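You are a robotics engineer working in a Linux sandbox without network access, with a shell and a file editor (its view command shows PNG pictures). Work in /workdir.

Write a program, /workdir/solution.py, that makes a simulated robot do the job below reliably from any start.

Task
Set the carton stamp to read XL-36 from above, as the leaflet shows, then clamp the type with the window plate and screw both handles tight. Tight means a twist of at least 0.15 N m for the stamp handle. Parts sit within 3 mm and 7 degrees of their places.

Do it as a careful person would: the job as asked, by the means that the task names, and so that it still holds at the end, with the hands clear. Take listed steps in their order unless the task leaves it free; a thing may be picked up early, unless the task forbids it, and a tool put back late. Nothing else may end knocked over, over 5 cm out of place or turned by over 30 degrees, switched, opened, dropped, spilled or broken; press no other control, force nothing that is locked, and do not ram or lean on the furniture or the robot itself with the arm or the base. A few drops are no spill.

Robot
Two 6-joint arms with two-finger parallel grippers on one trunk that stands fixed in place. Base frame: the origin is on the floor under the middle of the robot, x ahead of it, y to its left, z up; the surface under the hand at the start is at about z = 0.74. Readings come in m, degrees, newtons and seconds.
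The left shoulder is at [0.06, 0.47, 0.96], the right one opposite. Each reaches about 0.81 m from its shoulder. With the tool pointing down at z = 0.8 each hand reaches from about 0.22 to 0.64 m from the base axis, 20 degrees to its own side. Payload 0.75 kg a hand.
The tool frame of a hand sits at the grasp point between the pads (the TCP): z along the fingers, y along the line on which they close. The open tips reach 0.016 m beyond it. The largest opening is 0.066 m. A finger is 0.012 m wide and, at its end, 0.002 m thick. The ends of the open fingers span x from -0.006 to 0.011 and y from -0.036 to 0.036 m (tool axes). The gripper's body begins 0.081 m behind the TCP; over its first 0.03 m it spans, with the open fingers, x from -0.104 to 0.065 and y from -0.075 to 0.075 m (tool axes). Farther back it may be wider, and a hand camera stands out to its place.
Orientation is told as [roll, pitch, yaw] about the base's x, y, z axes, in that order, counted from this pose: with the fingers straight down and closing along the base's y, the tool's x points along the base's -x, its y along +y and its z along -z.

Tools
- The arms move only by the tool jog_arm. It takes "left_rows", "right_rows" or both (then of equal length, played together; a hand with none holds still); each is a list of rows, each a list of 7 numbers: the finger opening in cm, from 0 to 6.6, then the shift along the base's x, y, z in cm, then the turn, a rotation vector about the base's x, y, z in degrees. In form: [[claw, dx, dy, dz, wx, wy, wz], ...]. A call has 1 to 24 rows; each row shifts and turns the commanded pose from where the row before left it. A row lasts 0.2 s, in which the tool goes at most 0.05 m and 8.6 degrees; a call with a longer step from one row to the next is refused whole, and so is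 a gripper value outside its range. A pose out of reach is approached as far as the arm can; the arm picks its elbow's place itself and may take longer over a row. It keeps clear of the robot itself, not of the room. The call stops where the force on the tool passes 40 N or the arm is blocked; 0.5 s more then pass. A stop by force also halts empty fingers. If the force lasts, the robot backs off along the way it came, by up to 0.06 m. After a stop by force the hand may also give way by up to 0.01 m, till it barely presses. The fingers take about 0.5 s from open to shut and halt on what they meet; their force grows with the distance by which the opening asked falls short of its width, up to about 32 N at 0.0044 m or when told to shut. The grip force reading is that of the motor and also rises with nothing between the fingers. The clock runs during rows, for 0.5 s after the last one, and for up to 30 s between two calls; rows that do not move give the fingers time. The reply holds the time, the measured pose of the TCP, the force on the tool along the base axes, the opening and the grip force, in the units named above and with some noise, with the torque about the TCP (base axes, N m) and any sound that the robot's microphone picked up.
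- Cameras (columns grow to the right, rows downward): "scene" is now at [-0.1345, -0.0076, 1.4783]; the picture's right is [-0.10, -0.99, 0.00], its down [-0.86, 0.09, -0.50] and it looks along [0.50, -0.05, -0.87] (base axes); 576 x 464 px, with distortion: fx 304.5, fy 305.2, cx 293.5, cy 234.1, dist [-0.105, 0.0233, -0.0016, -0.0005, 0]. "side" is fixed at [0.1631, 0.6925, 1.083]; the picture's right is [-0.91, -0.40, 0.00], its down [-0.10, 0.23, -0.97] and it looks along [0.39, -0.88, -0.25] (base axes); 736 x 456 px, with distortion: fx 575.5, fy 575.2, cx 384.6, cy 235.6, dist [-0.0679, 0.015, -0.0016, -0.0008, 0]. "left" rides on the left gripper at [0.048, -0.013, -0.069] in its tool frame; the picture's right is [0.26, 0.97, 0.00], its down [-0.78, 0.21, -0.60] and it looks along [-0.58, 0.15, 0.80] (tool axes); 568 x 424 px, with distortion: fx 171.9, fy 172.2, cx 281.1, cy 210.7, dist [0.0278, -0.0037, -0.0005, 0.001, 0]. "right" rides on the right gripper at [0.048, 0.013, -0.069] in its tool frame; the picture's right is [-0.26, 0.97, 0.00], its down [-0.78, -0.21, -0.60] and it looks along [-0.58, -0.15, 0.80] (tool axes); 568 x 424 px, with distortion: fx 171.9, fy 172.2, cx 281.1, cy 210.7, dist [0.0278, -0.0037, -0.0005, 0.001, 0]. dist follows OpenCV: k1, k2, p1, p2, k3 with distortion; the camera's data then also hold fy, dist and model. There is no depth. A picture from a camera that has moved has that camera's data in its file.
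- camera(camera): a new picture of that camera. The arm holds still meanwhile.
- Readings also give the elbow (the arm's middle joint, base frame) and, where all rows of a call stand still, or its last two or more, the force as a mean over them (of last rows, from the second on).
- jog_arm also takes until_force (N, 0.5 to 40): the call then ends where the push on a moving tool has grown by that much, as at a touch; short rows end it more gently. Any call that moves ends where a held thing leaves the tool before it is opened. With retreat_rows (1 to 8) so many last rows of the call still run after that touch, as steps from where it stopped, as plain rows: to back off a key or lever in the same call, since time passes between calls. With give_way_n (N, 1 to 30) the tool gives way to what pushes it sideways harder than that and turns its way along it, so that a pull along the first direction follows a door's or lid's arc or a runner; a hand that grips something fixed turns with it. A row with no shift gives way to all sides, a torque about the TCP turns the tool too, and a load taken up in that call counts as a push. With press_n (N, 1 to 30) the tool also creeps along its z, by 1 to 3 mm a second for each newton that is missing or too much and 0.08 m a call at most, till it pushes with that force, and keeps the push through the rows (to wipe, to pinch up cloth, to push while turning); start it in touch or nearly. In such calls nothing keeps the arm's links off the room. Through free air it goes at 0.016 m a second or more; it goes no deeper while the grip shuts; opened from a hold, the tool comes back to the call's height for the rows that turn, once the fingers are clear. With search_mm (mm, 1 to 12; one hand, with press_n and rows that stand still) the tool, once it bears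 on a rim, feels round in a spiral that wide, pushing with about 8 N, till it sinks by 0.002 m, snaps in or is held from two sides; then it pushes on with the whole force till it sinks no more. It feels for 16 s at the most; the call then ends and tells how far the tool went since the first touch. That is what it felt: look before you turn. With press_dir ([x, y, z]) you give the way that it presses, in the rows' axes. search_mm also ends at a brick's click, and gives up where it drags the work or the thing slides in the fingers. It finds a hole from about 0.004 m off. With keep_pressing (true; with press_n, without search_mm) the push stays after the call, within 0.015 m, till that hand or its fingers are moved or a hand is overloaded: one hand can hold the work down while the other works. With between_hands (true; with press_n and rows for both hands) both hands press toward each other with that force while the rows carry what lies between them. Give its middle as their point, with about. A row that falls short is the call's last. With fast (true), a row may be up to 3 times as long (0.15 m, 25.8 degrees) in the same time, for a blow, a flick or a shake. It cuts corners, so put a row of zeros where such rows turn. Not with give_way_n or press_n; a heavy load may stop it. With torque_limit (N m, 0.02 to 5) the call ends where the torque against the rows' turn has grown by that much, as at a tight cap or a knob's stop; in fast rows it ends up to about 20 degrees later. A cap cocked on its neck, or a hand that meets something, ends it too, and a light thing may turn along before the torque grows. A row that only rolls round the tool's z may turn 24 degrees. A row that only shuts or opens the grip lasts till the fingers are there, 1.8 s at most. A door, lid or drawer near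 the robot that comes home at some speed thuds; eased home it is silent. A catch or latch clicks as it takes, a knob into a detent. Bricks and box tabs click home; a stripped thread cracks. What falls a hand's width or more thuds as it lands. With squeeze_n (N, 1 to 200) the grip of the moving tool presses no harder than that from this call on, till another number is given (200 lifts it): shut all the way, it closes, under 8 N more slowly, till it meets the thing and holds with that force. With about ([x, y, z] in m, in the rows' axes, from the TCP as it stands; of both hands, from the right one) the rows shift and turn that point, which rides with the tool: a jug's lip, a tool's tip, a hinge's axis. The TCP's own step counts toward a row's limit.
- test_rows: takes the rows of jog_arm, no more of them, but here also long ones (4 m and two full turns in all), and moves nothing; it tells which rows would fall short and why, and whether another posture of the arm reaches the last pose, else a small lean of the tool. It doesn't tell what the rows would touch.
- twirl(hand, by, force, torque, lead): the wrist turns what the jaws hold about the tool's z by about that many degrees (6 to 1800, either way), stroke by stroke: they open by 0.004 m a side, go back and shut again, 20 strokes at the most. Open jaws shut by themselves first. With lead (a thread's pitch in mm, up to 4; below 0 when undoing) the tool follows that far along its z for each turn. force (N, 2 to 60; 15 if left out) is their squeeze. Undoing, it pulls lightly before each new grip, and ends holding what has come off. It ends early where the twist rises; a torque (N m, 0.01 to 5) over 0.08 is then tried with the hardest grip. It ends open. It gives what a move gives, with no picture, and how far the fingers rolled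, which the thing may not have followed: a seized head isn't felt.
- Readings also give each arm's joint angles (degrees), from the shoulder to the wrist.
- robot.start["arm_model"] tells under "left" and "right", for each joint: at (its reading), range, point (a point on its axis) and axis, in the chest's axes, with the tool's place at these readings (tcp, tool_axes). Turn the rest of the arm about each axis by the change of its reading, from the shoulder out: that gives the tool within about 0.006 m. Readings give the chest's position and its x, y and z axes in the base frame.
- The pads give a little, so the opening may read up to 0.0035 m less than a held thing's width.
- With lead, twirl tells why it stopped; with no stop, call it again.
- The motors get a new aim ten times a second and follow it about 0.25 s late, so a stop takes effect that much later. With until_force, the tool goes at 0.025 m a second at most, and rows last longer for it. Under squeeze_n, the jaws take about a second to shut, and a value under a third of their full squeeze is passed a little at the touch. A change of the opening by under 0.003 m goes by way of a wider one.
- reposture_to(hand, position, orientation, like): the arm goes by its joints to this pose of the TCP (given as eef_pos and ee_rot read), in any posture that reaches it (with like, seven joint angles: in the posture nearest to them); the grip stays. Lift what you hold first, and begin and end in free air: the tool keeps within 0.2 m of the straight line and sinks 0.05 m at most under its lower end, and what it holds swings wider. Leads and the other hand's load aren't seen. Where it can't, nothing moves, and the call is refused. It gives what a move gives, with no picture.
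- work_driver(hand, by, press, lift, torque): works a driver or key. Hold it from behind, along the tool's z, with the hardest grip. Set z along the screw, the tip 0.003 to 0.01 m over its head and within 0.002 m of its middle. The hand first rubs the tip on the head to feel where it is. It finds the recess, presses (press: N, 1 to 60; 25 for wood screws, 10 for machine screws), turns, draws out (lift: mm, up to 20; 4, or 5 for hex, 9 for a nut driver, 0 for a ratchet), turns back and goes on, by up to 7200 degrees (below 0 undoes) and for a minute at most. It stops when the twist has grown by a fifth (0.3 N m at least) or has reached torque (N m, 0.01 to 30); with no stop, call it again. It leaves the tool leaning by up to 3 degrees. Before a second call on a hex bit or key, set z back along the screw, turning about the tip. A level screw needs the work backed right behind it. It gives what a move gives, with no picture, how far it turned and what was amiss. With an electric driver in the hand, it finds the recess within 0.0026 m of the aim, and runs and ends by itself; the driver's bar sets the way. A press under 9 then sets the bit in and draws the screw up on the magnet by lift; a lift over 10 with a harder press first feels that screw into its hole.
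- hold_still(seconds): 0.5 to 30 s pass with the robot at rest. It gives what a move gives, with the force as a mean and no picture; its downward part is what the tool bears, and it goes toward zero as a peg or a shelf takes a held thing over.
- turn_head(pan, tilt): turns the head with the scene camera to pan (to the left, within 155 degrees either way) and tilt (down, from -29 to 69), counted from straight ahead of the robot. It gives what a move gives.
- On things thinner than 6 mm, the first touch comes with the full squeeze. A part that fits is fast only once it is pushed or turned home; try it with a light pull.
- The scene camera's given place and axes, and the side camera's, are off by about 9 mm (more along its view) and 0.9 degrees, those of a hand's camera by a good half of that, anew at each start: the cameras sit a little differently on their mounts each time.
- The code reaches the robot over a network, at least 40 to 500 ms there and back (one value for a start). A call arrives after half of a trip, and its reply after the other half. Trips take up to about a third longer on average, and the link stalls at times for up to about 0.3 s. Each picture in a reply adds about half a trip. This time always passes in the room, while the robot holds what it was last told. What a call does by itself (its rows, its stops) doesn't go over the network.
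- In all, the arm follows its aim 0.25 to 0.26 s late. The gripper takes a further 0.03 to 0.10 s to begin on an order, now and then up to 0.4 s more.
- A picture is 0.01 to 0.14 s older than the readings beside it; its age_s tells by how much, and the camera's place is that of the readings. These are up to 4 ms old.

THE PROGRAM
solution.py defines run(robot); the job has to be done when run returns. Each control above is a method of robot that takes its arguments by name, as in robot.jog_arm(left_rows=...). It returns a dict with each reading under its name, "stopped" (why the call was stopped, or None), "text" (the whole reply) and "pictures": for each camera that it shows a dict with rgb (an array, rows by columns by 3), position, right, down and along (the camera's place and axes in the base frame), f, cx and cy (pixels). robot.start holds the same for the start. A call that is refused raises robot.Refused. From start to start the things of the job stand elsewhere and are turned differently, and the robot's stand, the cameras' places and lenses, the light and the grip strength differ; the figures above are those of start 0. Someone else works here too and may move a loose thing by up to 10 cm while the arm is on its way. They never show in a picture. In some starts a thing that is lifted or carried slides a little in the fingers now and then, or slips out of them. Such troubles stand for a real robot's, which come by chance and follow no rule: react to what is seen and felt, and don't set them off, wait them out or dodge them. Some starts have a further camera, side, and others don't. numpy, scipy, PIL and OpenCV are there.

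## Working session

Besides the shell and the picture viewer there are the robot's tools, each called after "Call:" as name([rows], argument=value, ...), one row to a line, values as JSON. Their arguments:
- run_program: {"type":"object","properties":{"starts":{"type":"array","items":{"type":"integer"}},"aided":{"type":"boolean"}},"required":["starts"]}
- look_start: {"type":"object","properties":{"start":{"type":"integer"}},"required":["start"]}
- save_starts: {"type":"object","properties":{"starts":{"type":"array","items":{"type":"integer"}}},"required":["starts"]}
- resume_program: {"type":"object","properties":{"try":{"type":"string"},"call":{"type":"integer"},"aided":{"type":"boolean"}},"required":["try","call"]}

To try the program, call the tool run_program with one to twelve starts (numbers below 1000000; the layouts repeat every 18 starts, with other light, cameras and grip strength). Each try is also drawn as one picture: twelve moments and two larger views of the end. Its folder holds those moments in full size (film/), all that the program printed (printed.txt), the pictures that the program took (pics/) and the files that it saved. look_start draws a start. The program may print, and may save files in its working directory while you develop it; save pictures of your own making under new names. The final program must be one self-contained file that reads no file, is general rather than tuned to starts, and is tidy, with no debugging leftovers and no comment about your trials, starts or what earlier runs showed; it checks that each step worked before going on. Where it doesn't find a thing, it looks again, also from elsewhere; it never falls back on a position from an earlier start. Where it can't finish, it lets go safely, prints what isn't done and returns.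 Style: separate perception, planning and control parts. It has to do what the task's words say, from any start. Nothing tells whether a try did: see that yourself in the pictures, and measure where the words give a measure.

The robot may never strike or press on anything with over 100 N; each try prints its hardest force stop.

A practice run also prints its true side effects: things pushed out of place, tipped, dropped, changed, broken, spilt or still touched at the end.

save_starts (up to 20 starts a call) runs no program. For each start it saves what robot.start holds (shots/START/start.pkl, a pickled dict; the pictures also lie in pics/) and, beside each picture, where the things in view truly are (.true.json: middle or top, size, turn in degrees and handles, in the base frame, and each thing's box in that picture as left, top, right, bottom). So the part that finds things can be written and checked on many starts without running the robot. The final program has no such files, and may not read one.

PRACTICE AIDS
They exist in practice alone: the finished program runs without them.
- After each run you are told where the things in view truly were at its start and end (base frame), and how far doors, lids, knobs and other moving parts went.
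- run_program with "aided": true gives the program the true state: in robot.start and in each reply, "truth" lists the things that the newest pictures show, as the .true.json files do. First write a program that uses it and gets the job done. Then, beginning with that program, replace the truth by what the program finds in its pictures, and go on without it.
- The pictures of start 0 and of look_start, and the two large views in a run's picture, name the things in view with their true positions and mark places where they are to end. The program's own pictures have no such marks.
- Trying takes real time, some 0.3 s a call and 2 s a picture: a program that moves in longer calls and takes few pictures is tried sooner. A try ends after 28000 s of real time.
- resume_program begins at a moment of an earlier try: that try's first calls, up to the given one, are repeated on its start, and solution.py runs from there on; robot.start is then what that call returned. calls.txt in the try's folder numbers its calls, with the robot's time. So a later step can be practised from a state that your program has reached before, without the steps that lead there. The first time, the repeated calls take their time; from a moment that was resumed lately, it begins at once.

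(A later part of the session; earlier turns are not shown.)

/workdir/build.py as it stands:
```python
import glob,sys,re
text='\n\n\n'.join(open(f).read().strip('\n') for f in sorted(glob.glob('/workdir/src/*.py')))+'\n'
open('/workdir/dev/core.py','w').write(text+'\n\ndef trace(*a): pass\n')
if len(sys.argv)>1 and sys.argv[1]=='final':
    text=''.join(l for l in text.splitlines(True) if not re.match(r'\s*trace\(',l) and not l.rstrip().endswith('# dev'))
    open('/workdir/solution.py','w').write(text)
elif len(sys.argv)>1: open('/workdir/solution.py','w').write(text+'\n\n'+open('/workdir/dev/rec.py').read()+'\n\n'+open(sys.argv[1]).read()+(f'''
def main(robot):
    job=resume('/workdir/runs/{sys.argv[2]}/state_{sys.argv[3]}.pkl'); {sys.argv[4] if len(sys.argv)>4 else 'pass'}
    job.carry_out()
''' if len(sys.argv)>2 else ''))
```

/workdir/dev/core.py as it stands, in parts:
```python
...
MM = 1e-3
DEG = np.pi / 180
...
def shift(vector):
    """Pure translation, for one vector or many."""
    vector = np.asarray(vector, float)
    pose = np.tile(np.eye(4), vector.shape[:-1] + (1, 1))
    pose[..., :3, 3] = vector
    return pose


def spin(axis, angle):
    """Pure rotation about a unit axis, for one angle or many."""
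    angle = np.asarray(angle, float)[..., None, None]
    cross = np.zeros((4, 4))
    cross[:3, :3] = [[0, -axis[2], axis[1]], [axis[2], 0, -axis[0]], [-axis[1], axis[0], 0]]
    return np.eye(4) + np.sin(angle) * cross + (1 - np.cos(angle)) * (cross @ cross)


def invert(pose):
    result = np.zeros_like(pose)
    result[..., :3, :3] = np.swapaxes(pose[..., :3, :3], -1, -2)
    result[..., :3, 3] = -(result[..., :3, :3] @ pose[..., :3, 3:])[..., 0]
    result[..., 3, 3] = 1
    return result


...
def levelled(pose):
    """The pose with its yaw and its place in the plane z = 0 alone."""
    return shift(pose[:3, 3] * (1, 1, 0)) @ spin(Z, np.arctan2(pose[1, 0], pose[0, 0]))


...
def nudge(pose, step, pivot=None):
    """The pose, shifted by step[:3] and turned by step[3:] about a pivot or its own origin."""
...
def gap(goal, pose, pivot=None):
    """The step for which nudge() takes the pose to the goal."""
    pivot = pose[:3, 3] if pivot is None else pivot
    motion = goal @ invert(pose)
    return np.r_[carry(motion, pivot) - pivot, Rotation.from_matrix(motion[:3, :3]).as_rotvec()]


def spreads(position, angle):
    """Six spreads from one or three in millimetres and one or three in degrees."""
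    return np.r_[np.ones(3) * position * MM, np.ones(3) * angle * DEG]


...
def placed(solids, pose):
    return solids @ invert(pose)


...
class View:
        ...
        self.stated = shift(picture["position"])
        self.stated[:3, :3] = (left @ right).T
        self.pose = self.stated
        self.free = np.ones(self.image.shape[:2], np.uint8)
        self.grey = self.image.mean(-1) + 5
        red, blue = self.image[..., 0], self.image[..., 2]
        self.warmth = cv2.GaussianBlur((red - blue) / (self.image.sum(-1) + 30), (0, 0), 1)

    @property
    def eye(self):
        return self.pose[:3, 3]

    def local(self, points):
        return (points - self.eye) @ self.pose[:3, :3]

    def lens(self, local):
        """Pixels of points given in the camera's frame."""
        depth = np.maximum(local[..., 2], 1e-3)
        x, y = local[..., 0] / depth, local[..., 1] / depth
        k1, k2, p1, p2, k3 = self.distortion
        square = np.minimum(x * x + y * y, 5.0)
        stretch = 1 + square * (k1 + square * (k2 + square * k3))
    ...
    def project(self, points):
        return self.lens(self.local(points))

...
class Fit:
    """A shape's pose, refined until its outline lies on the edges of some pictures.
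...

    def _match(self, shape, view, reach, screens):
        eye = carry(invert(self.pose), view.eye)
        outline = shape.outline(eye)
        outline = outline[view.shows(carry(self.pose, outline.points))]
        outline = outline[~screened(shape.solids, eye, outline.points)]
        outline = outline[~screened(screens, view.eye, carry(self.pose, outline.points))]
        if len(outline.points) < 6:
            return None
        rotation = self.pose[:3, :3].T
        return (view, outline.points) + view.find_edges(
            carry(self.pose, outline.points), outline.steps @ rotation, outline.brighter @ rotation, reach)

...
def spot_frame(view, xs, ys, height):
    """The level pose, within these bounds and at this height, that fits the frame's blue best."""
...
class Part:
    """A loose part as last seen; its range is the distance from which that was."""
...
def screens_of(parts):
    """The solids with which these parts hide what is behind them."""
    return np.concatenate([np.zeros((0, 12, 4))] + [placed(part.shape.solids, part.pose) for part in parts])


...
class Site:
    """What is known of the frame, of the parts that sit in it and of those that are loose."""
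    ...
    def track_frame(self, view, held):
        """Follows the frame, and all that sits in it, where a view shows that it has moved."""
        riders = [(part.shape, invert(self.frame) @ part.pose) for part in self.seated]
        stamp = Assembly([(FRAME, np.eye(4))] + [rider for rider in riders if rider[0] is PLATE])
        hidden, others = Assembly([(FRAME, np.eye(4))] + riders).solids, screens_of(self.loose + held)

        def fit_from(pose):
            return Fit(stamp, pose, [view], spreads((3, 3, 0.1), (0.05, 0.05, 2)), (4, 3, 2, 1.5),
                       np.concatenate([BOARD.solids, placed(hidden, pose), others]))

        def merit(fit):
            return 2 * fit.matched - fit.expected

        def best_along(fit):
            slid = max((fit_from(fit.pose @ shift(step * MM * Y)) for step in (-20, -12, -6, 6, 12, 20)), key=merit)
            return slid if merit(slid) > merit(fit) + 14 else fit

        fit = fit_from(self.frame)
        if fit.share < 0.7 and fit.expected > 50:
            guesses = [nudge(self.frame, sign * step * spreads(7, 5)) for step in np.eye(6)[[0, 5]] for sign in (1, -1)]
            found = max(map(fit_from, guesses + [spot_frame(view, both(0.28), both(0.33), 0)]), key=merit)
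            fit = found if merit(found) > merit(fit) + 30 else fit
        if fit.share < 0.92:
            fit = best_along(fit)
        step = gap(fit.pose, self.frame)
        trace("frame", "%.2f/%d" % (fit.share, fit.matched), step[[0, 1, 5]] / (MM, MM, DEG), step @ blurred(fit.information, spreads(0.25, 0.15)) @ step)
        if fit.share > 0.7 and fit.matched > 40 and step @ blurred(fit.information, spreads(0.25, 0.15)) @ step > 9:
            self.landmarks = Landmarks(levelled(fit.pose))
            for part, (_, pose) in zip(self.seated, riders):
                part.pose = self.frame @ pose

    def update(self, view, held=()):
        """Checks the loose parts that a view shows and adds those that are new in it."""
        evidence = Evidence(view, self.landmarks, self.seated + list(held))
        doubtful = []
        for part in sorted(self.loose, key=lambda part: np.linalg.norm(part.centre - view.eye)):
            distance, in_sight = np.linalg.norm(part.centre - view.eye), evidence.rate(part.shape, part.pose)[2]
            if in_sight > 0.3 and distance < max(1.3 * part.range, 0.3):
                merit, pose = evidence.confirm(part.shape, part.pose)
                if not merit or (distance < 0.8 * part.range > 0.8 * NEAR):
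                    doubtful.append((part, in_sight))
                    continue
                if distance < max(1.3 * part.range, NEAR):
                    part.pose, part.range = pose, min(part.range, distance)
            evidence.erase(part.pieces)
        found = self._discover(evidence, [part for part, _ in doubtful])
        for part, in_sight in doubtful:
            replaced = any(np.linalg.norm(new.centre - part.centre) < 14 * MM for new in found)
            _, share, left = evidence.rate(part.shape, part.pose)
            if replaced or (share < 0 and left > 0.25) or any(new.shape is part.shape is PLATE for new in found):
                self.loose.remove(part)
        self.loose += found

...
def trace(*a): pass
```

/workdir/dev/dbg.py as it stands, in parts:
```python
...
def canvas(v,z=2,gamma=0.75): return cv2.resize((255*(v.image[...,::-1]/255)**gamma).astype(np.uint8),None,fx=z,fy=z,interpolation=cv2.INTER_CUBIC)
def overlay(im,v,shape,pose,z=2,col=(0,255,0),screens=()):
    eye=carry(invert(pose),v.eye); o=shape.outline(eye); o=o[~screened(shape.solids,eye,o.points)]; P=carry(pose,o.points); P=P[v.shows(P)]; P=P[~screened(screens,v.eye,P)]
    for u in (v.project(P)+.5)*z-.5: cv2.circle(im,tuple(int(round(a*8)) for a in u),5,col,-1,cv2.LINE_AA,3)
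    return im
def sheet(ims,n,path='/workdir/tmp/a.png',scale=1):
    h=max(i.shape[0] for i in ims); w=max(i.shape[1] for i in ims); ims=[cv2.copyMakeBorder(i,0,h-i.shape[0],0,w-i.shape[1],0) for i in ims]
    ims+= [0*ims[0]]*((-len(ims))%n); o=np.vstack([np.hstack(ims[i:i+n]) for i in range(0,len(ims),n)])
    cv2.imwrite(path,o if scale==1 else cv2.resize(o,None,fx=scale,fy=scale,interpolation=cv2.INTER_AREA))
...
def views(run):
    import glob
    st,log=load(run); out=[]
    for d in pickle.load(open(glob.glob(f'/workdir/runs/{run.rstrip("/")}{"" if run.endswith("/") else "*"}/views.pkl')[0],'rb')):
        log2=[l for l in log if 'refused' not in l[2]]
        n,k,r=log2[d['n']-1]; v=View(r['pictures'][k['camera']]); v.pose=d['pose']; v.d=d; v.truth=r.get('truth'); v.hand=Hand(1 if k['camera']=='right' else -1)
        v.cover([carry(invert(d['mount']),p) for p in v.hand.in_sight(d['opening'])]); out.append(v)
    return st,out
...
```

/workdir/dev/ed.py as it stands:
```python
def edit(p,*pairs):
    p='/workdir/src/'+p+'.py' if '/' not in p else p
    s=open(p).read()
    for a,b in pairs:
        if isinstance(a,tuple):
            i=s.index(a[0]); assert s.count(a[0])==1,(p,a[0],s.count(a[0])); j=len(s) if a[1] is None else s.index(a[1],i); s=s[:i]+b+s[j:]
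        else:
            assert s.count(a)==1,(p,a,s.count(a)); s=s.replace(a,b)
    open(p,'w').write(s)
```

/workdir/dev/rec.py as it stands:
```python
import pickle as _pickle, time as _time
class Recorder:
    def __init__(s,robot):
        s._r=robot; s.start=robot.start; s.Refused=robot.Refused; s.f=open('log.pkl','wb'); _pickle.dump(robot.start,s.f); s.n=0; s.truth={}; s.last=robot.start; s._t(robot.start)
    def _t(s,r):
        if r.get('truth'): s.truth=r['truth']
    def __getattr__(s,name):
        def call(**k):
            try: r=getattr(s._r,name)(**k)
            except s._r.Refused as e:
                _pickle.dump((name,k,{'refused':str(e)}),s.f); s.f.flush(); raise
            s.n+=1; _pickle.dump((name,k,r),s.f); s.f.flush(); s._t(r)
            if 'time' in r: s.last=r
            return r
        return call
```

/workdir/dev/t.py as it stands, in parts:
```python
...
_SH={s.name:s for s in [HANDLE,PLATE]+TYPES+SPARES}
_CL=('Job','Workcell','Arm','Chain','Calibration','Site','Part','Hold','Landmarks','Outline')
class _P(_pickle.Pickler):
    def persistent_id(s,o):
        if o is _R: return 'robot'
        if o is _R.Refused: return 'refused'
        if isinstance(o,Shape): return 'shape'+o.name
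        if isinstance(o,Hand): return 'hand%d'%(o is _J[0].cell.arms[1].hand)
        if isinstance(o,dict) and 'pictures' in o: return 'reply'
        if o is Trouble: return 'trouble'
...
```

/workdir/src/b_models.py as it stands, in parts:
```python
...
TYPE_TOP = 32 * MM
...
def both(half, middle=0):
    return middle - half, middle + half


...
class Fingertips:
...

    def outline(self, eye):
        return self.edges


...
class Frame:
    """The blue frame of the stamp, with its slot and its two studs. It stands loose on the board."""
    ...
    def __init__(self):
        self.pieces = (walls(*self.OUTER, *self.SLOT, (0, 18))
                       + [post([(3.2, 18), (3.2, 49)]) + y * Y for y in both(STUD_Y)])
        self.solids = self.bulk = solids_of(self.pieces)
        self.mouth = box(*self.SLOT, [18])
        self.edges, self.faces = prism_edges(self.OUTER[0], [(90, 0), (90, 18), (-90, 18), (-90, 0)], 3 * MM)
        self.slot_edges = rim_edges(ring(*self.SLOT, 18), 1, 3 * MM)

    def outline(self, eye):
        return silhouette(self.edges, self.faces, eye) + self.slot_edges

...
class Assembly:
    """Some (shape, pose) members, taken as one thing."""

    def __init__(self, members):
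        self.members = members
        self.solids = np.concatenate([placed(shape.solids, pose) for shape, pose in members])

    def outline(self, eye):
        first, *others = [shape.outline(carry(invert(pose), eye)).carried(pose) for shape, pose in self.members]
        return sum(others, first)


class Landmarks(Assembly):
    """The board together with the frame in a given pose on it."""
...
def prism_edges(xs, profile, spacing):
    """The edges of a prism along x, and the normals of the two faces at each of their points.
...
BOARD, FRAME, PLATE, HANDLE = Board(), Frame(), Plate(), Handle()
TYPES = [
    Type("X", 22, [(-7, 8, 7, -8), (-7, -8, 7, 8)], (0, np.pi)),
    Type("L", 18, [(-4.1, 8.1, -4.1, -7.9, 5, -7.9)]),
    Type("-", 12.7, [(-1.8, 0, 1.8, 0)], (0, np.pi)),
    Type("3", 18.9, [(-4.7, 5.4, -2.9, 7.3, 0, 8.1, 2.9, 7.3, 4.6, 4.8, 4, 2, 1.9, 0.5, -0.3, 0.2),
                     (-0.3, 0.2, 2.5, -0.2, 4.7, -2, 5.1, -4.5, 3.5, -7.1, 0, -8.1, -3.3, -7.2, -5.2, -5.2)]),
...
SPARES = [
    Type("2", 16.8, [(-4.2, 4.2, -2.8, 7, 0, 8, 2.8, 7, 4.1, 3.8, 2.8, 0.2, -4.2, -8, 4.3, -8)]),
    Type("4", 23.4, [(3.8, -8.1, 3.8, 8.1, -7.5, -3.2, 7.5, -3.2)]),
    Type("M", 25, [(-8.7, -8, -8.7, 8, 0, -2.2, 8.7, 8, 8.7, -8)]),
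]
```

```bash
cd /workdir; cat > tmp/e.py <<'E'
import sys; sys.path.insert(0,'/workdir/dev')
from ed import edit
edit('b_models',
(('''    """Some (shape, pose) members''','''    def outline(self, eye):
        first'''),
'''    """Some (shape, pose) members, taken as one thing; its riders only hide parts of it."""

    def __init__(self, members, riders=()):
        self.members = members
        self.solids = np.concatenate([placed(shape.solids, pose) for shape, pose in [*members, *riders]])

'''))
edit('c_vision',('''    def _match(self, shape, view''','''    @property
    def merit(self):
        """By how much the outline that is found exceeds the outline that is missing."""
        return 2 * self.matched - self.expected

    def _match(self, shape, view'''))
edit('d_parts',
(('        riders = [(part.shape, invert(self.frame)','    def update(self, view'),
'''        riders = [(part.shape, invert(self.frame) @ part.pose) for part in self.seated]
        plates = [rider for rider, part in zip(riders, self.seated) if part.shape is PLATE and part.inspected]
        stamp = Assembly([(FRAME, np.eye(4))] + plates, riders)
        screens = np.concatenate([BOARD.solids, screens_of(self.loose + held)])

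        def best_from(poses, doubt=3.0, reaches=(4, 3, 2, 1.5)):
            spread = spreads((doubt, doubt, 0.1), (0.05, 0.05, 0.7 * doubt))
            return max((Fit(stamp, pose, [view], spread, reaches, screens) for pose in poses),
                       key=lambda fit: fit.merit)

        still = best_from([self.frame], 0.02, (1.5,))
        if still.share > 0.93 or still.expected < 30:
            return
        fit = best_from([self.frame])
        if fit.share < 0.7:
            guesses = [nudge(self.frame, sign * step) for step in np.diag(spreads(7, 5))[[0, 5]] for sign in (1, -1)]
            fit = best_from([fit.pose, spot_frame(view, both(0.28), both(0.33), 0)] + guesses)
        slid = best_from([fit.pose @ shift(step * MM * Y) for step in (-17, -10, -4, 4, 10, 17)])
        fit = slid if slid.merit > fit.merit + 20 else fit
        trace("frame", "%.2f/%d %.2f/%d" % (still.share, still.matched, fit.share, fit.matched), gap(fit.pose, self.frame)[[0, 1, 5]] / (MM, MM, DEG))
        if fit.share > 0.7 and fit.matched > 55 and fit.merit > max(still.merit, 0) + 20 + 0.05 * fit.expected:
            self.landmarks = Landmarks(levelled(fit.pose))
            for part, (_, pose) in zip(self.seated, riders):
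                part.pose = self.frame @ pose

'''))
E
python tmp/e.py; python build.py
cat > tmp/f2.py <<'E'
import sys; sys.path.insert(0,'/workdir/dev')
from dbg import *
SH={s.name:s for s in [HANDLE,PLATE]+TYPES+SPARES}
for run,sel in (('018',range(31)),('019',range(3,28))):
  st,V=views(run)
  for i in sel:
    v=V[i]; d=v.d; out=[]
    for G in (np.eye(4),shift([.001,0,0]),shift([0,.009,0]),shift([.004,-.003,0])@spin(Z,3*DEG),shift([.02,.03,0])@spin(Z,11*DEG)):
        s=Site(shift([.52,-.12,.751])); s.landmarks=Landmarks(G)
        s.seated=[Part(SH[n],G@(p if n!='plate' else shift([.0007,.0008,0])@p)) for n,p in d['seated']]; s.loose=[Part(SH[n],p) for n,p,_ in d['loose']]
        for p in s.seated: p.inspected=True
        T=[]; core.trace=lambda *a:T.append(a); t=time.time()
        s.track_frame(v,[Part(SH[d['held'][0]],d['held'][1])] if d['held'] else [])
        e=gap(s.frame,np.eye(4))[[0,1,5]]/(MM,MM,DEG)
        out.append('-' if np.allclose(s.frame,G) else 'ok' if abs(e).max()<.4 else '%.1f,%.1f,%.1f'%tuple(e))
    if set(out)!={'-'}: print(run,i,(d['held'] or '-')[0][0],*out,end=' | ')
E
python tmp/f2.py
```

```text
018 0 - 1.4,0.0,-0.2 - - 1.5,0.0,-0.0 - | 018 1 - - ok ok ok ok | 018 2 X - ok ok ok ok | 018 3 X - ok ok ok ok | 018 4 X - ok ok ok ok | 018 5 - - ok ok ok ok | 018 6 - - ok ok ok - | 018 7 - - -0.0,0.4,-0.2 - ok - | 018 8 L - ok ok ok ok | 018 9 L - ok ok ok ok | 018 10 L - ok ok ok ok | 018 11 - - ok ok ok ok | 018 13 - - - - 2.0,0.1,-0.1 - | 018 14 - - ok ok ok ok | 018 15 - - ok ok ok ok | 018 16 - - ok ok ok ok | 018 17 - - ok ok ok ok | 018 20 3 - ok ok ok ok | 018 21 - - 0.4,-0.1,0.3 0.4,-0.1,0.3 0.4,-0.1,0.3 0.4,-0.1,0.3 | 018 23 - - ok ok ok ok | 018 24 3 - ok ok ok ok | 018 25 3 - ok ok ok ok | 018 26 3 - ok ok ok ok | 018 27 -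 - ok ok ok ok | 018 29 - 1.2,-0.0,0.0 - 1.2,-0.0,0.0 9.2,-0.0,-0.0 - | 018 30 - - ok ok ok ok | 019 3 - - ok - 5.5,-0.4,0.1 - | 019 4 - - ok ok ok ok | 019 5 - - ok ok ok ok | 019 6 6 - 0.0,1.2,0.0 - 0.0,1.1,0.0 0.0,1.1,0.0 | 019 7 6 - ok ok ok ok | 019 8 6 - ok ok ok ok | 019 9 - - ok - ok ok | 019 10 - -1.0,-0.2,-0.0 -8.6,-0.1,0.0 -8.6,-0.1,0.0 -1.1,-0.2,0.0 - | 019 12 p - ok ok ok ok | 019 13 p - ok - ok ok | 019 14 p - ok - 0.0,-3.3,-0.0 0.0,-3.3,-0.0 | 019 15 - - ok ok ok ok | 019 17 - 1.1,1.0,0.1 - 1.1,8.9,0.1 1.1,-2.2,0.1 - | 019 18 h -0.7,-0.6,-0.1 -0.7,-0.6,-0.1 -0.7,-0.6,-0.1 -0.7,-0.6,-0.1 -0.7,-0.6,-0.1 | 019 19 h -0.6,-0.6,-0.1 -0.6,-0.6,-0.1 -0.6,-0.6,-0.1 -0.6,-0.6,-0.1 -0.6,-0.6,-0.1 | 019 20 h -0.7,-0.7,-0.0 -0.7,-0.7,-0.0 -0.7,-0.7,-0.0 -0.7,-0.7,-0.0 -0.7,-0.7,-0.0 | 019 21 - -0.8,-0.6,0.1 -0.8,-0.6,0.1 -0.8,-0.6,0.1 -0.8,-0.6,0.1 -0.8,-0.6,0.1 | 019 24 h -0.7,-0.4,0.2 -0.7,-0.4,0.2 -0.7,-0.4,0.2 -0.7,-0.4,0.2 - | 019 25 h -0.6,-0.4,0.2 -0.6,-0.4,0.2 -0.6,-1.2,0.2 -0.6,-1.2,0.2 - | 019 26 h -0.7,-0.5,0.2 -0.7,-0.5,0.2 -0.6,-1.4,0.2 -0.7,-1.4,0.2 - | 019 27 - -0.6,-0.7,-0.2 -0.6,-0.7,-0.2 -0.6,-1.7,-0.2 -0.6,-1.7,-0.2 - | 
```

```bash
cd /workdir; cat > tmp/f1.py <<'E'
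import sys; sys.path.insert(0,'/workdir/dev')
from dbg import *
SH={s.name:s for s in [HANDLE,PLATE]+TYPES+SPARES}
ims=[]; VV={r:views(r)[1] for r in ('018','019')}
for a in sys.argv[1:]:
    r,i=a.split('/'); v=VV[r][int(i)]; d=v.d
    parts=[Part(SH[n],p) for n,p in d['seated']]+[Part(SH[n],p) for n,p,_ in d['loose']]+([Part(SH[d['held'][0]],d['held'][1])] if d['held'] else [])
    scr=np.concatenate([BOARD.solids,screens_of(parts)])
    im=overlay(canvas(v,3),v,FRAME,np.eye(4),3,screens=scr)
    u=v.project(np.zeros(3))*3; x,y=np.clip(u-250,0,np.array(im.shape[1::-1])-500).astype(int); ims.append(im[y:y+500,x:x+500])
sheet(ims,3)
E
python tmp/f1.py 018/0 018/29 019/10 019/17 019/6 019/15
```

```text
(no output)
```

View /workdir/tmp/a.png

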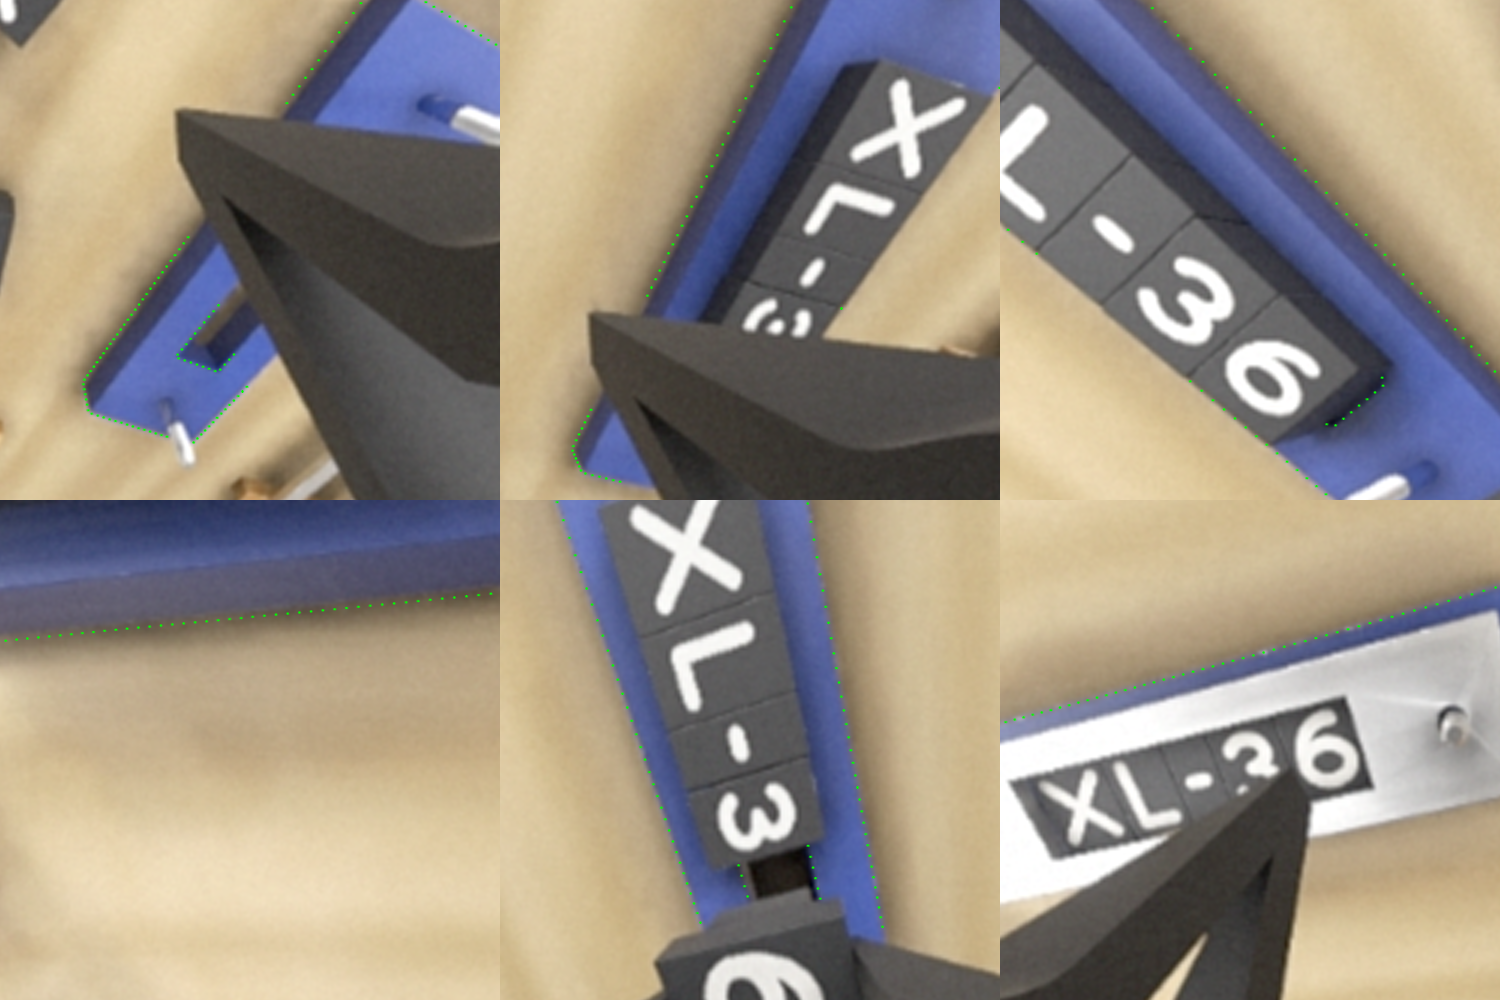

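```bash
cd /workdir; cat > tmp/f3.py <<'E'
import sys; sys.path.insert(0,'/workdir/dev')
from dbg import *
SH={s.name:s for s in [HANDLE,PLATE]+TYPES+SPARES}
VV=views('018')[1][:31]+views('019')[1][3:28]
def scr(d): return np.concatenate([BOARD.solids,screens_of([Part(SH[n],p) for n,p in d['seated']]+[Part(SH[n],p) for n,p,_ in d['loose']]+([Part(SH[d['held'][0]],d['held'][1])] if d['held'] else []))])
for z in (0,.5,1,1.5,2,2.5,3):
    F=Frame(); F.edges,F.faces=prism_edges(F.OUTER[0],[(90,z),(90,18),(-90,18),(-90,z)],3*MM)
    fs=[Fit(F,np.eye(4),[v],spreads(.02,.02),(1.5,),scr(v.d)) for v in VV]
    print(z,sum(f.matched for f in fs)/sum(f.expected for f in fs))
V=views('019')[1]
for i in (15,18,19,20,21,24,25,26,27):
    v=V[i]; f=Fit(PLATE,shift(TYPE_TOP*Z),[v],spreads((1.5,3,1.5),3),(4,3,2,1.5),scr(v.d))
    print(i,v.eye/MM,'%.2f'%f.share,gap(f.pose,shift(TYPE_TOP*Z))/spreads(1,1))
E
python tmp/f3.py
```

```text
0 0.8449560212193582
0.5 0.8594517120976987
1 0.8816550739765936
1.5 0.9125097055086093
2 0.9340072618518176
2.5 0.9350588732682472
3 0.9266757495538617
15 [ 20.97 -80.76 159.47] 0.93 [ 0.76  0.7   0.28  0.05 -0.7   0.15]
18 [ 25.41  62.62 184.42] 0.93 [0.71 1.   0.96 0.29 0.52 0.  ]
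19 [ 24.1   59.19 169.25] 0.97 [0.75 0.78 0.66 0.22 0.09 0.07]
20 [ 24.55  60.61 160.92] 0.97 [0.65 0.77 0.56 0.04 0.82 0.11]
21 [ 34.14  63.08 158.22] 0.94 [0.36 0.98 1.14 0.17 4.33 0.17]
24 [ 15.21 -25.37 174.61] 0.86 [ 0.87  1.21  1.21  0.18 -1.52  0.2 ]
25 [ 16.05 -25.39 162.23] 0.85 [ 1.03  1.15  1.23  0.17 -2.12  0.19]
26 [ 15.21 -26.74 152.98] 0.86 [ 0.97  1.01  1.23  0.19 -2.67  0.18]
27 [ 15.85 -25.43 151.29] 0.86 [ 0.99  0.81  1.26  0.39 -2.34 -0.13]
```

```bash
cd /workdir; sed -i 's/\[(90, 0), (90, 18), (-90, 18), (-90, 0)\]/[(90, 2), (90, 18), (-90, 18), (-90, 2)]/' src/b_models.py; python build.py; sed -i "s/(p if n!='plate' else/(p if n!='plate' or i!=15 else/" tmp/f2.py; python tmp/f2.py
```

```text
018 0 - - - ok ok - | 018 1 - - ok ok ok ok | 018 2 X - ok ok ok ok | 018 3 X - ok ok ok ok | 018 4 X - ok ok ok ok | 018 5 - - ok ok ok ok | 018 6 - - ok ok ok - | 018 7 - - 0.1,0.4,-0.2 - ok ok | 018 8 L - ok ok ok ok | 018 9 L - ok ok ok ok | 018 10 L - ok ok ok ok | 018 11 - - ok ok ok ok | 018 12 - - - -0.6,0.3,0.9 0.5,0.1,-0.1 - | 018 13 - - ok ok ok - | 018 14 - - ok ok ok ok | 018 15 - - ok ok ok ok | 018 16 - - ok ok ok ok | 018 17 - - ok ok ok ok | 018 20 3 - ok ok ok ok | 018 21 - - ok ok ok ok | 018 23 - - ok ok ok ok | 018 24 3 - ok ok ok ok | 018 25 3 - ok ok ok ok | 018 26 3 - ok ok ok ok | 018 27 - - ok ok ok ok | 018 29 - - ok ok - - | 018 30 - - ok ok ok ok | 019 3 - - ok ok ok ok | 019 4 - - ok ok ok ok | 019 5 - - ok ok 5.1,-0.1,0.2 ok | 019 6 6 - 0.0,1.2,0.0 - 0.0,1.1,0.0 0.0,1.1,0.0 | 019 7 6 - ok ok ok ok | 019 8 6 - ok ok ok ok | 019 9 - - ok - ok ok | 019 10 - - ok ok - - | 019 12 p - ok ok ok ok | 019 13 p - ok - ok ok | 019 14 p - ok - 0.0,-3.3,-0.0 0.0,-3.3,-0.0 | 019 15 - - ok ok ok ok | 019 17 - - 0.1,0.6,0.1 - - - | 019 18 h -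 ok ok ok ok | 019 19 h - ok ok ok ok | 019 20 h - ok ok ok ok | 019 21 - - ok ok ok ok | 019 23 - - -0.5,-0.2,-0.5 -0.1,-0.4,-0.2 - - | 019 24 h - -0.0,0.4,0.1 ok ok -0.0,0.4,0.1 | 019 25 h - 0.1,0.4,0.1 ok ok 0.1,0.4,0.1 | 019 26 h - ok 0.0,-0.6,0.1 -0.0,-0.6,0.1 0.0,-0.6,0.1 | 019 27 - - ok - 0.1,-0.9,-0.2 ok | 
```

```bash
cd /workdir; sed -i "s/_CL=('Job',/_CL=('Assembly','Job',/" dev/t.py; sed -i "s/if isinstance(o,Shape): return 'shape'+o.name/if isinstance(o,Shape): return 'shape'+o.name\n        if o is BOARD or o is FRAME: return 'shape'+type(o).__name__/; s/^_SH=.*/_SH={s.name:s for s in [HANDLE,PLATE]+TYPES+SPARES}; _SH.update(Board=BOARD,Frame=FRAME)/" dev/t.py; python build.py dev/t.py; python -c "import solution"; rm -f trace.txt
```

```text
(no output)
```

Call:
run_program(starts=[2,0], aided=true)

```text
start 2: the program ran to its end; ended at 1540 s after 676 calls; force stops 2, the hardest at 40 N; side effects: none; picture: runs/025_start2/film.png
truly, at the start (base frame, m): letter x type middle [0.389, -0.068, 0.767], turned 73.0 degrees; letter l type middle [0.415, -0.145, 0.767], turned 13.0 degrees; dash type middle [0.357, -0.116, 0.756], turned -45.0 degrees; figure three type middle [0.658, 0.15, 0.756], turned 171.0 degrees; figure six type middle [0.385, 0.15, 0.756], turned -85.0 degrees; window plate middle [0.64, -0.19, 0.763], turned -90.0 degrees; stamp handle middle [0.383, 0.009, 0.775], turned 72.0 degrees; stamp handle middle [0.393, -0.235, 0.775], turned -10.0 degrees; figure two type middle [0.455, 0.02, 0.767], turned -90.0 degrees; figure four type middle [0.535, 0.02, 0.767], turned -90.0 degrees; letter m type middle [0.615, 0.02, 0.767], turned -90.0 degrees; stamp frame middle [0.52, -0.12, 0.775],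 turned -90.0 degrees; stamp board middle [0.54, -0.12, 0.75], turned -90.0 degrees
truly, at the end (base frame, m): letter x type middle [0.499, -0.084, 0.767], turned 101.0 degrees; letter l type middle [0.503, -0.103, 0.767], turned -79.0 degrees; dash type middle [0.506, -0.118, 0.767], turned -79.0 degrees; figure three type middle [0.509, -0.134, 0.767], turned -79.0 degrees; figure six type middle [0.513, -0.154, 0.767], turned -79.0 degrees; window plate middle [0.506, -0.118, 0.785], turned -79.0 degrees; stamp handle middle [0.493, -0.05, 0.812], turned -155.0 degrees; stamp handle middle [0.519, -0.188, 0.812], turned -58.0 degrees; stamp frame middle [0.506, -0.119, 0.775], turned -79.0 degrees
calls 676 sim 1540.0 real 1266 mishaps ["mishap a move is out of the arm's reach", "mishap a move is out of the arm's reach", "mishap a move is out of the arm's reach", "mishap a move is out of the arm's reach", 'mishap the right arm stopped: stopped in row 9 (right hand)', 'mishap the right arm stopped: stopped in row 5 (right hand)', "mishap a move is out of the arm's reach", 'mishap something keeps the fingers from a handle']

start 0: the program ran to its end; ended at 1447 s after 756 calls; force stops 0; side effects: none; picture: runs/025_start0/film.png
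truly, at the start (base frame, m): letter x type middle [0.446, 0.059, 0.767], turned 155.0 degrees; letter l type middle [0.637, 0.067, 0.767], turned -38.0 degrees; dash type middle [0.459, -0.103, 0.767], turned 97.0 degrees; figure three type middle [0.389, 0.217, 0.767], turned 41.0 degrees; figure six type middle [0.519, 0.259, 0.756], turned 48.0 degrees; window plate middle [0.64, -0.09, 0.763], turned -90.0 degrees; stamp handle middle [0.525, -0.284, 0.764], turned -86.0 degrees; stamp handle middle [0.493, -0.22, 0.775], turned 104.0 degrees; figure two type middle [0.455, 0.12, 0.767], turned -90.0 degrees; figure four type middle [0.535, 0.12, 0.767], turned -90.0 degrees; stamp frame middle [0.52, -0.02, 0.775], turned -90.0 degrees; letter m type middle [0.615, 0.12, 0.767], turned -90.0 degrees; stamp board middle [0.54, -0.02, 0.75], turned -90.0 degrees
truly, at the end (base frame, m): letter x type middle [0.53, 0.022, 0.767], turned 85.0 degrees; letter l type middle [0.528, 0.002, 0.767], turned -95.0 degrees; dash type middle [0.527, -0.014, 0.767], turned 85.0 degrees; figure three type middle [0.526, -0.03, 0.767], turned -95.0 degrees; figure six type middle [0.524, -0.049, 0.767], turned -95.0 degrees; window plate middle [0.528, -0.014, 0.785], turned -95.0 degrees; stamp handle middle [0.521, -0.084, 0.812], turned -166.0 degrees; stamp handle middle [0.533, 0.055, 0.812], turned -125.0 degrees; figure two type middle [0.456, 0.12, 0.767], turned -90.0 degrees
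Stopped because a move is out of the arm's reach. Not done: turning the right handle tight.
calls 756 sim 1447.2 real 1257 mishaps ["mishap a move is out of the arm's reach", "mishap a move is out of the arm's reach", "mishap a move is out of the arm's reach", "mishap a move is out of the arm's reach", "mishap a move is out of the arm's reach", "mishap a move is out of the arm's reach", 'mishap something keeps the fingers from a handle', "mishap a move is out of the arm's reach", 'mishap something keeps the fingers from a handle', 'mishap something keeps the fingers from a handle', "mishap a move is out of the arm's reach", "mishap a move is out of the arm's reach", "mishap a move is out of the arm's reach", "mishap a move is out of the arm's reach", "mishap a move is out of the arm's reach", "mishap a move is out of the arm's reach", "mishap a move is out of the arm's reach", "mishap a move is out of the arm's reach", "mishap a move is out of the arm's reach"]
```

```bash
cd /workdir; grep -n "running the left" runs/025_start2/trace.txt; awk '/running the left/{f=1} f' runs/025_start2/trace.txt | cut -c1-130 | grep -v " look " | head -150
```

```text
287: 382   806 step running the left handle down
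 382   806 step running the left handle down
 384   811 frame 0.25/41 0.90/150 [-0.6  0.2  0.1]
 388   826 turn 135.6 z 42.62 twist -0.02 30.5 
 391   832 frame 0.19/32 0.89/153 [-0.4  0.   0.2]
 395   844 turn 135.5 z 42.25 twist -0.10 30.2 
 398   851 frame 0.17/30 0.82/151 [-1.   0.2  0.5]
 401   863 turn 135.1 z 41.87 twist -0.07 30.0 
 404   869 frame 0.11/19 0.78/144 [-1.4  0.2  0.9]
 407   879 turn 135.0 z 41.50 twist -0.12 30.7 
 410   886 frame 0.15/27 0.75/140 [-1.6 -0.1  0.8]
 413   896 turn 134.6 z 41.12 twist -0.12 30.0 
 416   903 frame 0.19/34 0.73/135 [-0.8  0.   0.6]
 421   916 turn 134.1 z 40.75 twist -0.11 30.7 
 424   923 frame 0.14/25 0.67/133 [-1.6  3.7  0.9]
 427   932 turn 135.0 z 40.38 twist -0.06 30.0 
 430   938 frame 0.20/36 0.32/58 [1.4 0.3 1. ]
 433   948 turn 134.6 z 40.00 twist -0.14 30.7 
 436   954 frame 0.23/43 0.86/160 [-1.3  0.2  1.5]
 439   966 turn 134.3 z 39.63 twist -0.20 30.0 
 442   972 frame 0.21/40 0.88/167 [-1.   0.   0.7]
 445   978 mishap something keeps the fingers from a handle
 449   983 frame 0.81/130 0.80/127 [-0.1 -0.1 -0.1]
 453   996 turn 144.5 z 39.23 twist -0.11 30.7 
 456  1003 frame 0.26/46 0.74/135 [-1.3  0.1  1.6]
 460  1014 turn 144.0 z 38.83 twist 0.04 30.7 
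 463  1021 frame 0.19/34 0.83/149 [-1.3 -0.2  0.6]
 468  1034 turn 144.1 z 38.43 twist -0.03 30.2 
 471  1041 frame 0.26/48 0.78/146 [-1.1 -0.1  1.6]
 475  1053 turn 144.0 z 38.03 twist -0.08 30.0 
 478  1060 frame 0.21/38 0.77/140 [-0.8 -0.2  0.4]
 481  1071 turn 144.9 z 37.62 twist -0.07 30.0 
 484  1078 frame 0.18/33 0.79/149 [-0.5 -0.1  0.3]
 486  1086 turn 116.3 z 37.30 twist -0.19 30.0 
 488  1089 step running the right handle down
 492  1098 frame 0.45/185 0.75/301 [-1.  -0.1  0.8]
 496  1117 turn 324.8 z 42.10 twist -0.01 30.2 
 500  1130 frame 0.67/294 0.69/303 [-0.1 -0.1 -0. ]
 505  1147 turn 325.1 z 41.19 twist 0.01 30.5 
 509  1159 frame 0.67/292 0.69/304 [-0.3 -0.2 -0.1]
 513  1179 turn 324.6 z 40.29 twist 0.01 30.7 
 517  1191 frame 0.68/297 0.69/302 [-0.1 -0.1 -0.1]
 520  1208 turn 324.9 z 39.39 twist -0.01 30.5 
 524  1220 frame 0.69/305 0.69/307 [0. 0. 0.]
 527  1236 turn 325.5 z 38.49 twist -0.00 30.0 
 531  1248 frame 0.67/294 0.68/298 [-0.1 -0.1 -0.1]
 535  1264 turn 324.8 z 37.58 twist 0.02 30.0 
 539  1277 frame 0.69/302 0.68/296 [-0.  -0.1 -0.2]
 541  1285 turn 102.1 z 37.30 twist -0.05 30.2 
 543  1288 step turning the right handle snug
 546  1294 frame 0.81/349 0.74/317 [ 0.1 -0.3 -0.2]
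 552  1306 turn 6.9 z 37.28 twist 0.02 30.0 
 553  1308 turn 7.1 z 37.26 twist -0.06 30.0 
 554  1310 turn 7.1 z 37.24 twist -0.03 30.0 
 555  1312 turn 6.9 z 37.22 twist 0.00 30.0 
 556  1314 turn 7.1 z 37.20 twist -0.01 30.0 
 557  1315 turn 7.2 z 37.18 twist 0.03 30.0 
 558  1317 turn 6.9 z 37.16 twist -0.01 30.0 
 559  1319 turn 7.1 z 37.14 twist -0.02 30.0 
 560  1321 turn 7.0 z 37.13 twist -0.07 30.0 
 561  1322 turn 7.0 z 37.11 twist -0.01 30.0 
 562  1324 turn 6.7 z 37.09 twist 0.01 30.0 
 563  1326 turn 7.2 z 37.07 twist -0.02 30.0 
 564  1328 turn 6.9 z 37.05 twist -0.01 30.0 
 565  1330 turn 7.0 z 37.03 twist -0.07 30.0 
 566  1332 turn 6.8 z 37.01 twist 0.01 30.0 
 567  1333 turn 6.9 z 36.99 twist 0.01 30.0 
 568  1335 turn 7.0 z 36.97 twist 0.05 30.0 
 569  1337 turn 7.4 z 36.95 twist -0.02 30.0 
 570  1339 turn 6.6 z 36.93 twist 0.04 30.0 
 571  1340 turn 7.3 z 36.91 twist 0.05 30.0 
 572  1342 turn 7.0 z 36.89 twist 0.03 30.0 
 573  1344 turn 6.7 z 36.87 twist 0.01 30.0 
 574  1346 turn 7.6 z 36.85 twist -0.04 30.0 
 575  1348 turn 6.3 z 36.84 twist 0.04 30.0 
 576  1350 turn 7.0 z 36.82 twist 0.03 30.0 
 577  1351 turn 7.0 z 36.80 twist 0.04 30.0 
 578  1353 turn 6.9 z 36.78 twist 0.02 30.0 
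 579  1355 turn 6.9 z 36.76 twist 0.10 30.0 
 580  1357 turn 6.7 z 36.74 twist 0.14 30.0 
 582  1360 step turning the left handle snug
 585  1367 frame 0.82/173 0.85/179 [0.4 0.1 0.2]
 591  1378 turn 6.7 z 37.28 twist 0.00 30.2 
 592  1380 turn 6.9 z 37.26 twist 0.01 30.2 
 593  1382 turn 6.8 z 37.24 twist 0.00 30.2 
 594  1384 turn 7.2 z 37.22 twist -0.04 30.0 
 595  1385 turn 6.7 z 37.21 twist -0.04 30.0 
 596  1387 turn 7.2 z 37.19 twist -0.05 30.0 
 597  1389 turn 7.2 z 37.17 twist -0.04 30.0 
 598  1391 turn 6.6 z 37.15 twist -0.07 30.0 
 599  1393 turn 7.4 z 37.13 twist -0.05 30.0 
 600  1394 turn 7.0 z 37.11 twist -0.06 30.0 
 601  1396 turn 7.1 z 37.09 twist -0.04 30.0 
 602  1398 turn 6.5 z 37.07 twist -0.03 30.0 
 603  1400 turn 7.2 z 37.05 twist -0.05 30.0 
 604  1402 turn 7.1 z 37.03 twist -0.04 30.0 
 605  1404 turn 6.7 z 37.01 twist -0.06 30.0 
 606  1405 turn 7.1 z 36.99 twist 0.02 30.0 
 607  1407 turn 6.9 z 36.97 twist 0.04 30.0 
 608  1409 turn 7.2 z 36.95 twist 0.01 30.0 
 609  1411 turn 7.3 z 36.93 twist 0.02 30.0 
 610  1412 turn 6.6 z 36.91 twist 0.08 30.0 
 611  1414 turn 7.0 z 36.89 twist -0.01 30.0 
 612  1416 turn 6.9 z 36.88 twist 0.04 30.0 
 616  1424 frame 0.36/82 0.73/168 [-0.5  0.2  0.2]
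 619  1430 turn 6.7 z 36.86 twist 0.00 30.0 
 620  1432 turn 7.1 z 36.84 twist 0.07 30.0 
 621  1434 turn 6.6 z 36.82 twist 0.09 30.0 
 622  1436 turn 7.0 z 36.80 twist 0.08 30.0 
 623  1437 turn 7.2 z 36.78 twist 0.04 30.0 
 624  1439 turn 6.5 z 36.76 twist 0.17 30.0 
 626  1443 step turning the left handle tight
 629  1447 frame 0.82/171 0.77/164 [0.1 0.2 0. ]
 635  1459 turn 7.2 z 36.74 twist -0.02 30.0 
 636  1460 turn 6.1 z 36.72 twist 0.12 30.0 
 637  1462 turn 6.8 z 36.71 twist 0.19 30.0 
 638  1464 turn 6.9 z 36.69 twist 0.16 30.0 
 639  1466 turn 6.7 z 36.67 twist 0.21 30.0 
 640  1468 turn 6.9 z 36.65 twist 0.24 30.0 
 641  1470 turn 6.7 z 36.63 twist 0.27 30.2 
 642  1471 turn 7.3 z 36.61 twist 0.23 30.5 
 643  1473 turn 7.2 z 36.59 twist 0.16 30.7 
 644  1475 turn 8.2 z 36.57 twist -0.03 30.0 
 645  1477 turn 6.0 z 36.55 twist 0.08 30.0 
 646  1479 turn 5.8 z 36.53 twist 0.29 30.2 
 647  1480 turn 7.9 z 36.51 twist 0.18 30.5 
 648  1482 turn 7.3 z 36.49 twist 0.16 30.7 
 649  1484 turn 8.1 z 36.47 twist 0.03 30.2 
 650  1486 turn 6.0 z 36.45 twist 0.17 30.0 
 651  1488 turn 6.1 z 36.44 twist 0.27 30.5 
 652  1490 turn 7.4 z 36.42 twist 0.19 30.7 
 653  1491 turn 7.8 z 36.39 twist 0.05 30.2 
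 654  1493 turn 6.9 z 36.37 twist 0.13 30.0 
 655  1495 turn 6.0 z 36.36 twist 0.30 30.2 
 656  1497 turn 7.0 z 36.34 twist 0.27 30.7 
 658  1501 step turning the right handle tight
 662  1511 frame 0.69/294 0.72/308 [-0.4  0.2  0. ]
 665  1518 turn 5.1 z 36.73 twist 0.25 30.7 
 666  1520 turn 7.9 z 36.70 twist 0.08 30.5 
 667  1522 turn 7.1 z 36.68 twist 0.03 30.0 
 668  1523 turn 5.2 z 36.67 twist 0.33 30.0 
 669  1525 turn 7.3 z 36.65 twist 0.34 30.5 
```

View /workdir/runs/025_start2/film.png

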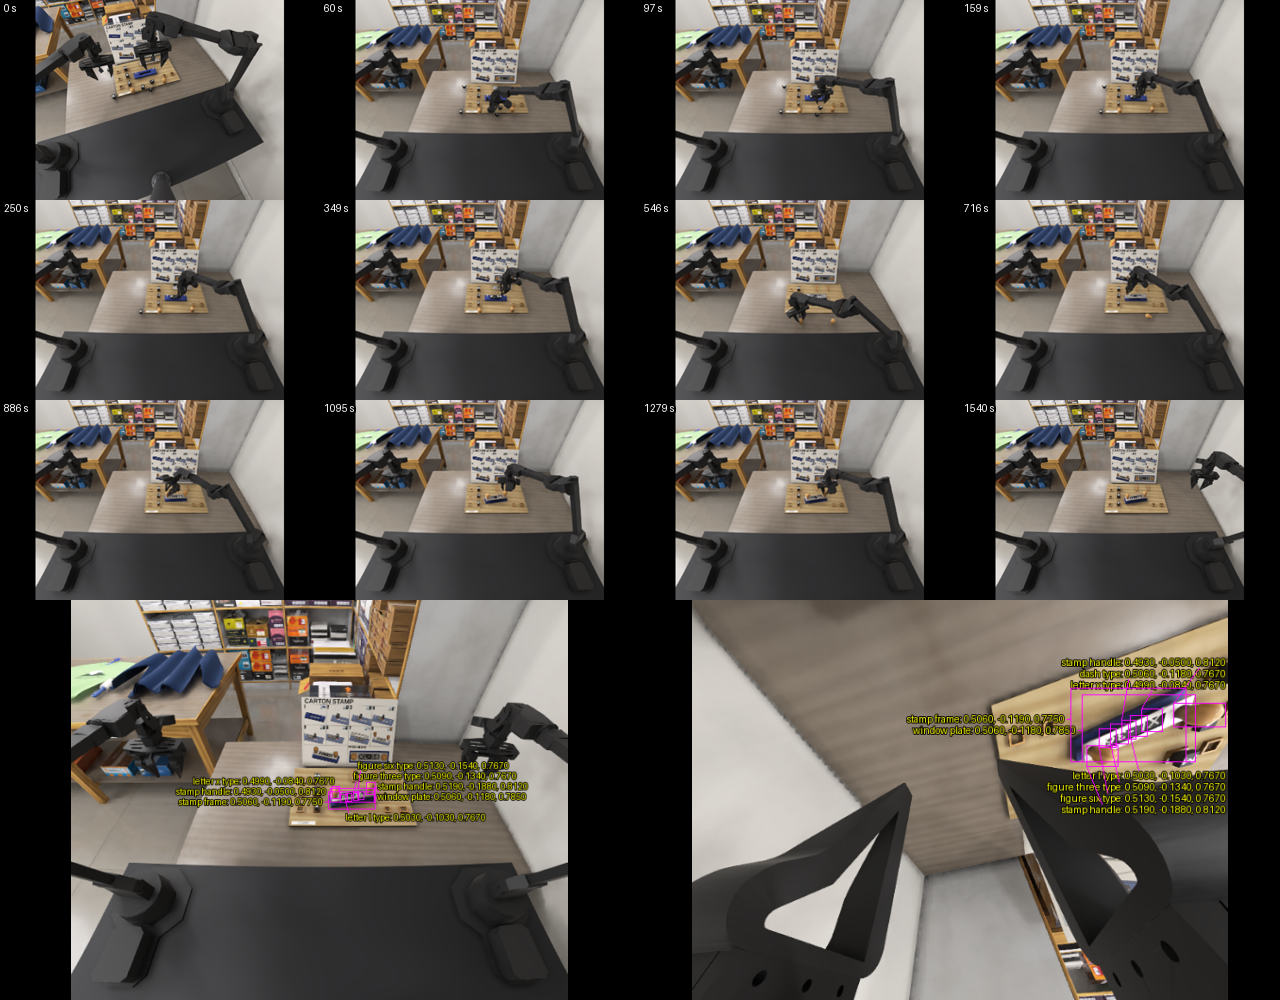

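```bash
cd /workdir; cut -c1-150 runs/025_start2/trace.txt | awk '/running the left/{exit} 1' | grep -E -B3 -A1 "mishap" | head -60; grep -E " step " runs/025_start2/trace.txt
```

```text
 196   398 look 46 r True [-0.2 -0.2  0.3  0.  -0.   0. ]
 198   404 at grasp [ 0.3 -0.2  0.4  0.1 -0.1  0.2]
 199   405 gripped 30.7 32.0
 200   408 mishap a move is out of the arm's reach
 203   414 look 47 r True [-0.  -0.2 -0.1 -0.1  0.   0. ]
--
 212   439 look 49 r True [ 0.1 -0.   0.1 -0.1  0.   0. ]
 215   446 at grasp [-0.7  0.9  0.1 -0.1  0.2  0.1]
 216   447 gripped 30.0 32.0
 217   450 mishap a move is out of the arm's reach
 220   456 frame 0.76/51 0.90/62 [-0.9  0.1 -0.3]
--
 232   490 look 52 r True [-0.1  0.2  0.6 -0.1  0.1 -0.1]
 234   495 at grasp [ 0.4 -0.7  0.  -0.1 -0.1 -0.3]
 235   497 gripped 30.5 32.0
 236   499 mishap a move is out of the arm's reach
 239   505 frame 0.79/212 0.78/210 [0.1 0.4 0.1]
--
 247   522 look 55 r True [ 0.1  0.2  0.2 -0.   0.1 -0. ]
 251   530 at grasp [ 1.   1.1  1.4 -0.1  0.1 -0. ]
 252   532 gripped 30.0 32.0
 253   534 mishap a move is out of the arm's reach
 256   540 look 56 r True [ 0.3  0.3  0.1 -0.   0.  -0.1]
--
 294   625 look 63 r True [ 1.3  1.2  0.2 -0.   0.1 -0.1]
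 294   625 held handle 0.63/36 0.71/38 [ 0.1  1.   0.1  0.3 -0.2  0. ] [ 1.4  1.1 -1.7 -0.7 -8.1  0.7] True
 294   625 foot 19.1
 295   629 mishap the right arm stopped: stopped in row 9 (right hand): the force on the tool passed its limit at 40 N (the readings are from after th
 297   633 mishap the right arm stopped: stopped in row 5 (right hand): the force on the tool passed its limit at 40 N (the readings are from after th
 302   646 frame 0.87/111 0.90/113 [ 0.6 -0.1  0.1]
--
 310   661 look 66 r True [ 0.4 -0.2 -0.2 -0.1  0.1 -0. ]
 312   666 at grasp [-0.7  0.  -0.1  0.1  0.1  0.1]
 313   668 gripped 30.7 32.0
 314   670 mishap a move is out of the arm's reach
 318   680 look 67 r True [ 0.2  0.2 -0.6  0.1  0.  -0. ]
   0     0 step finding the stamp
  17    40 step setting the type X
  39    87 step setting the type L
  58   125 step setting the type -
  82   167 step setting the type 3
 128   268 step setting the type 6
 169   349 step laying the window plate
 192   390 step fitting the left handle
 347   734 step fitting the right handle
 382   806 step running the left handle down
 488  1089 step running the right handle down
 543  1288 step turning the right handle snug
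 582  1360 step turning the left handle snug
 626  1443 step turning the left handle tight
 658  1501 step turning the right handle tight
```

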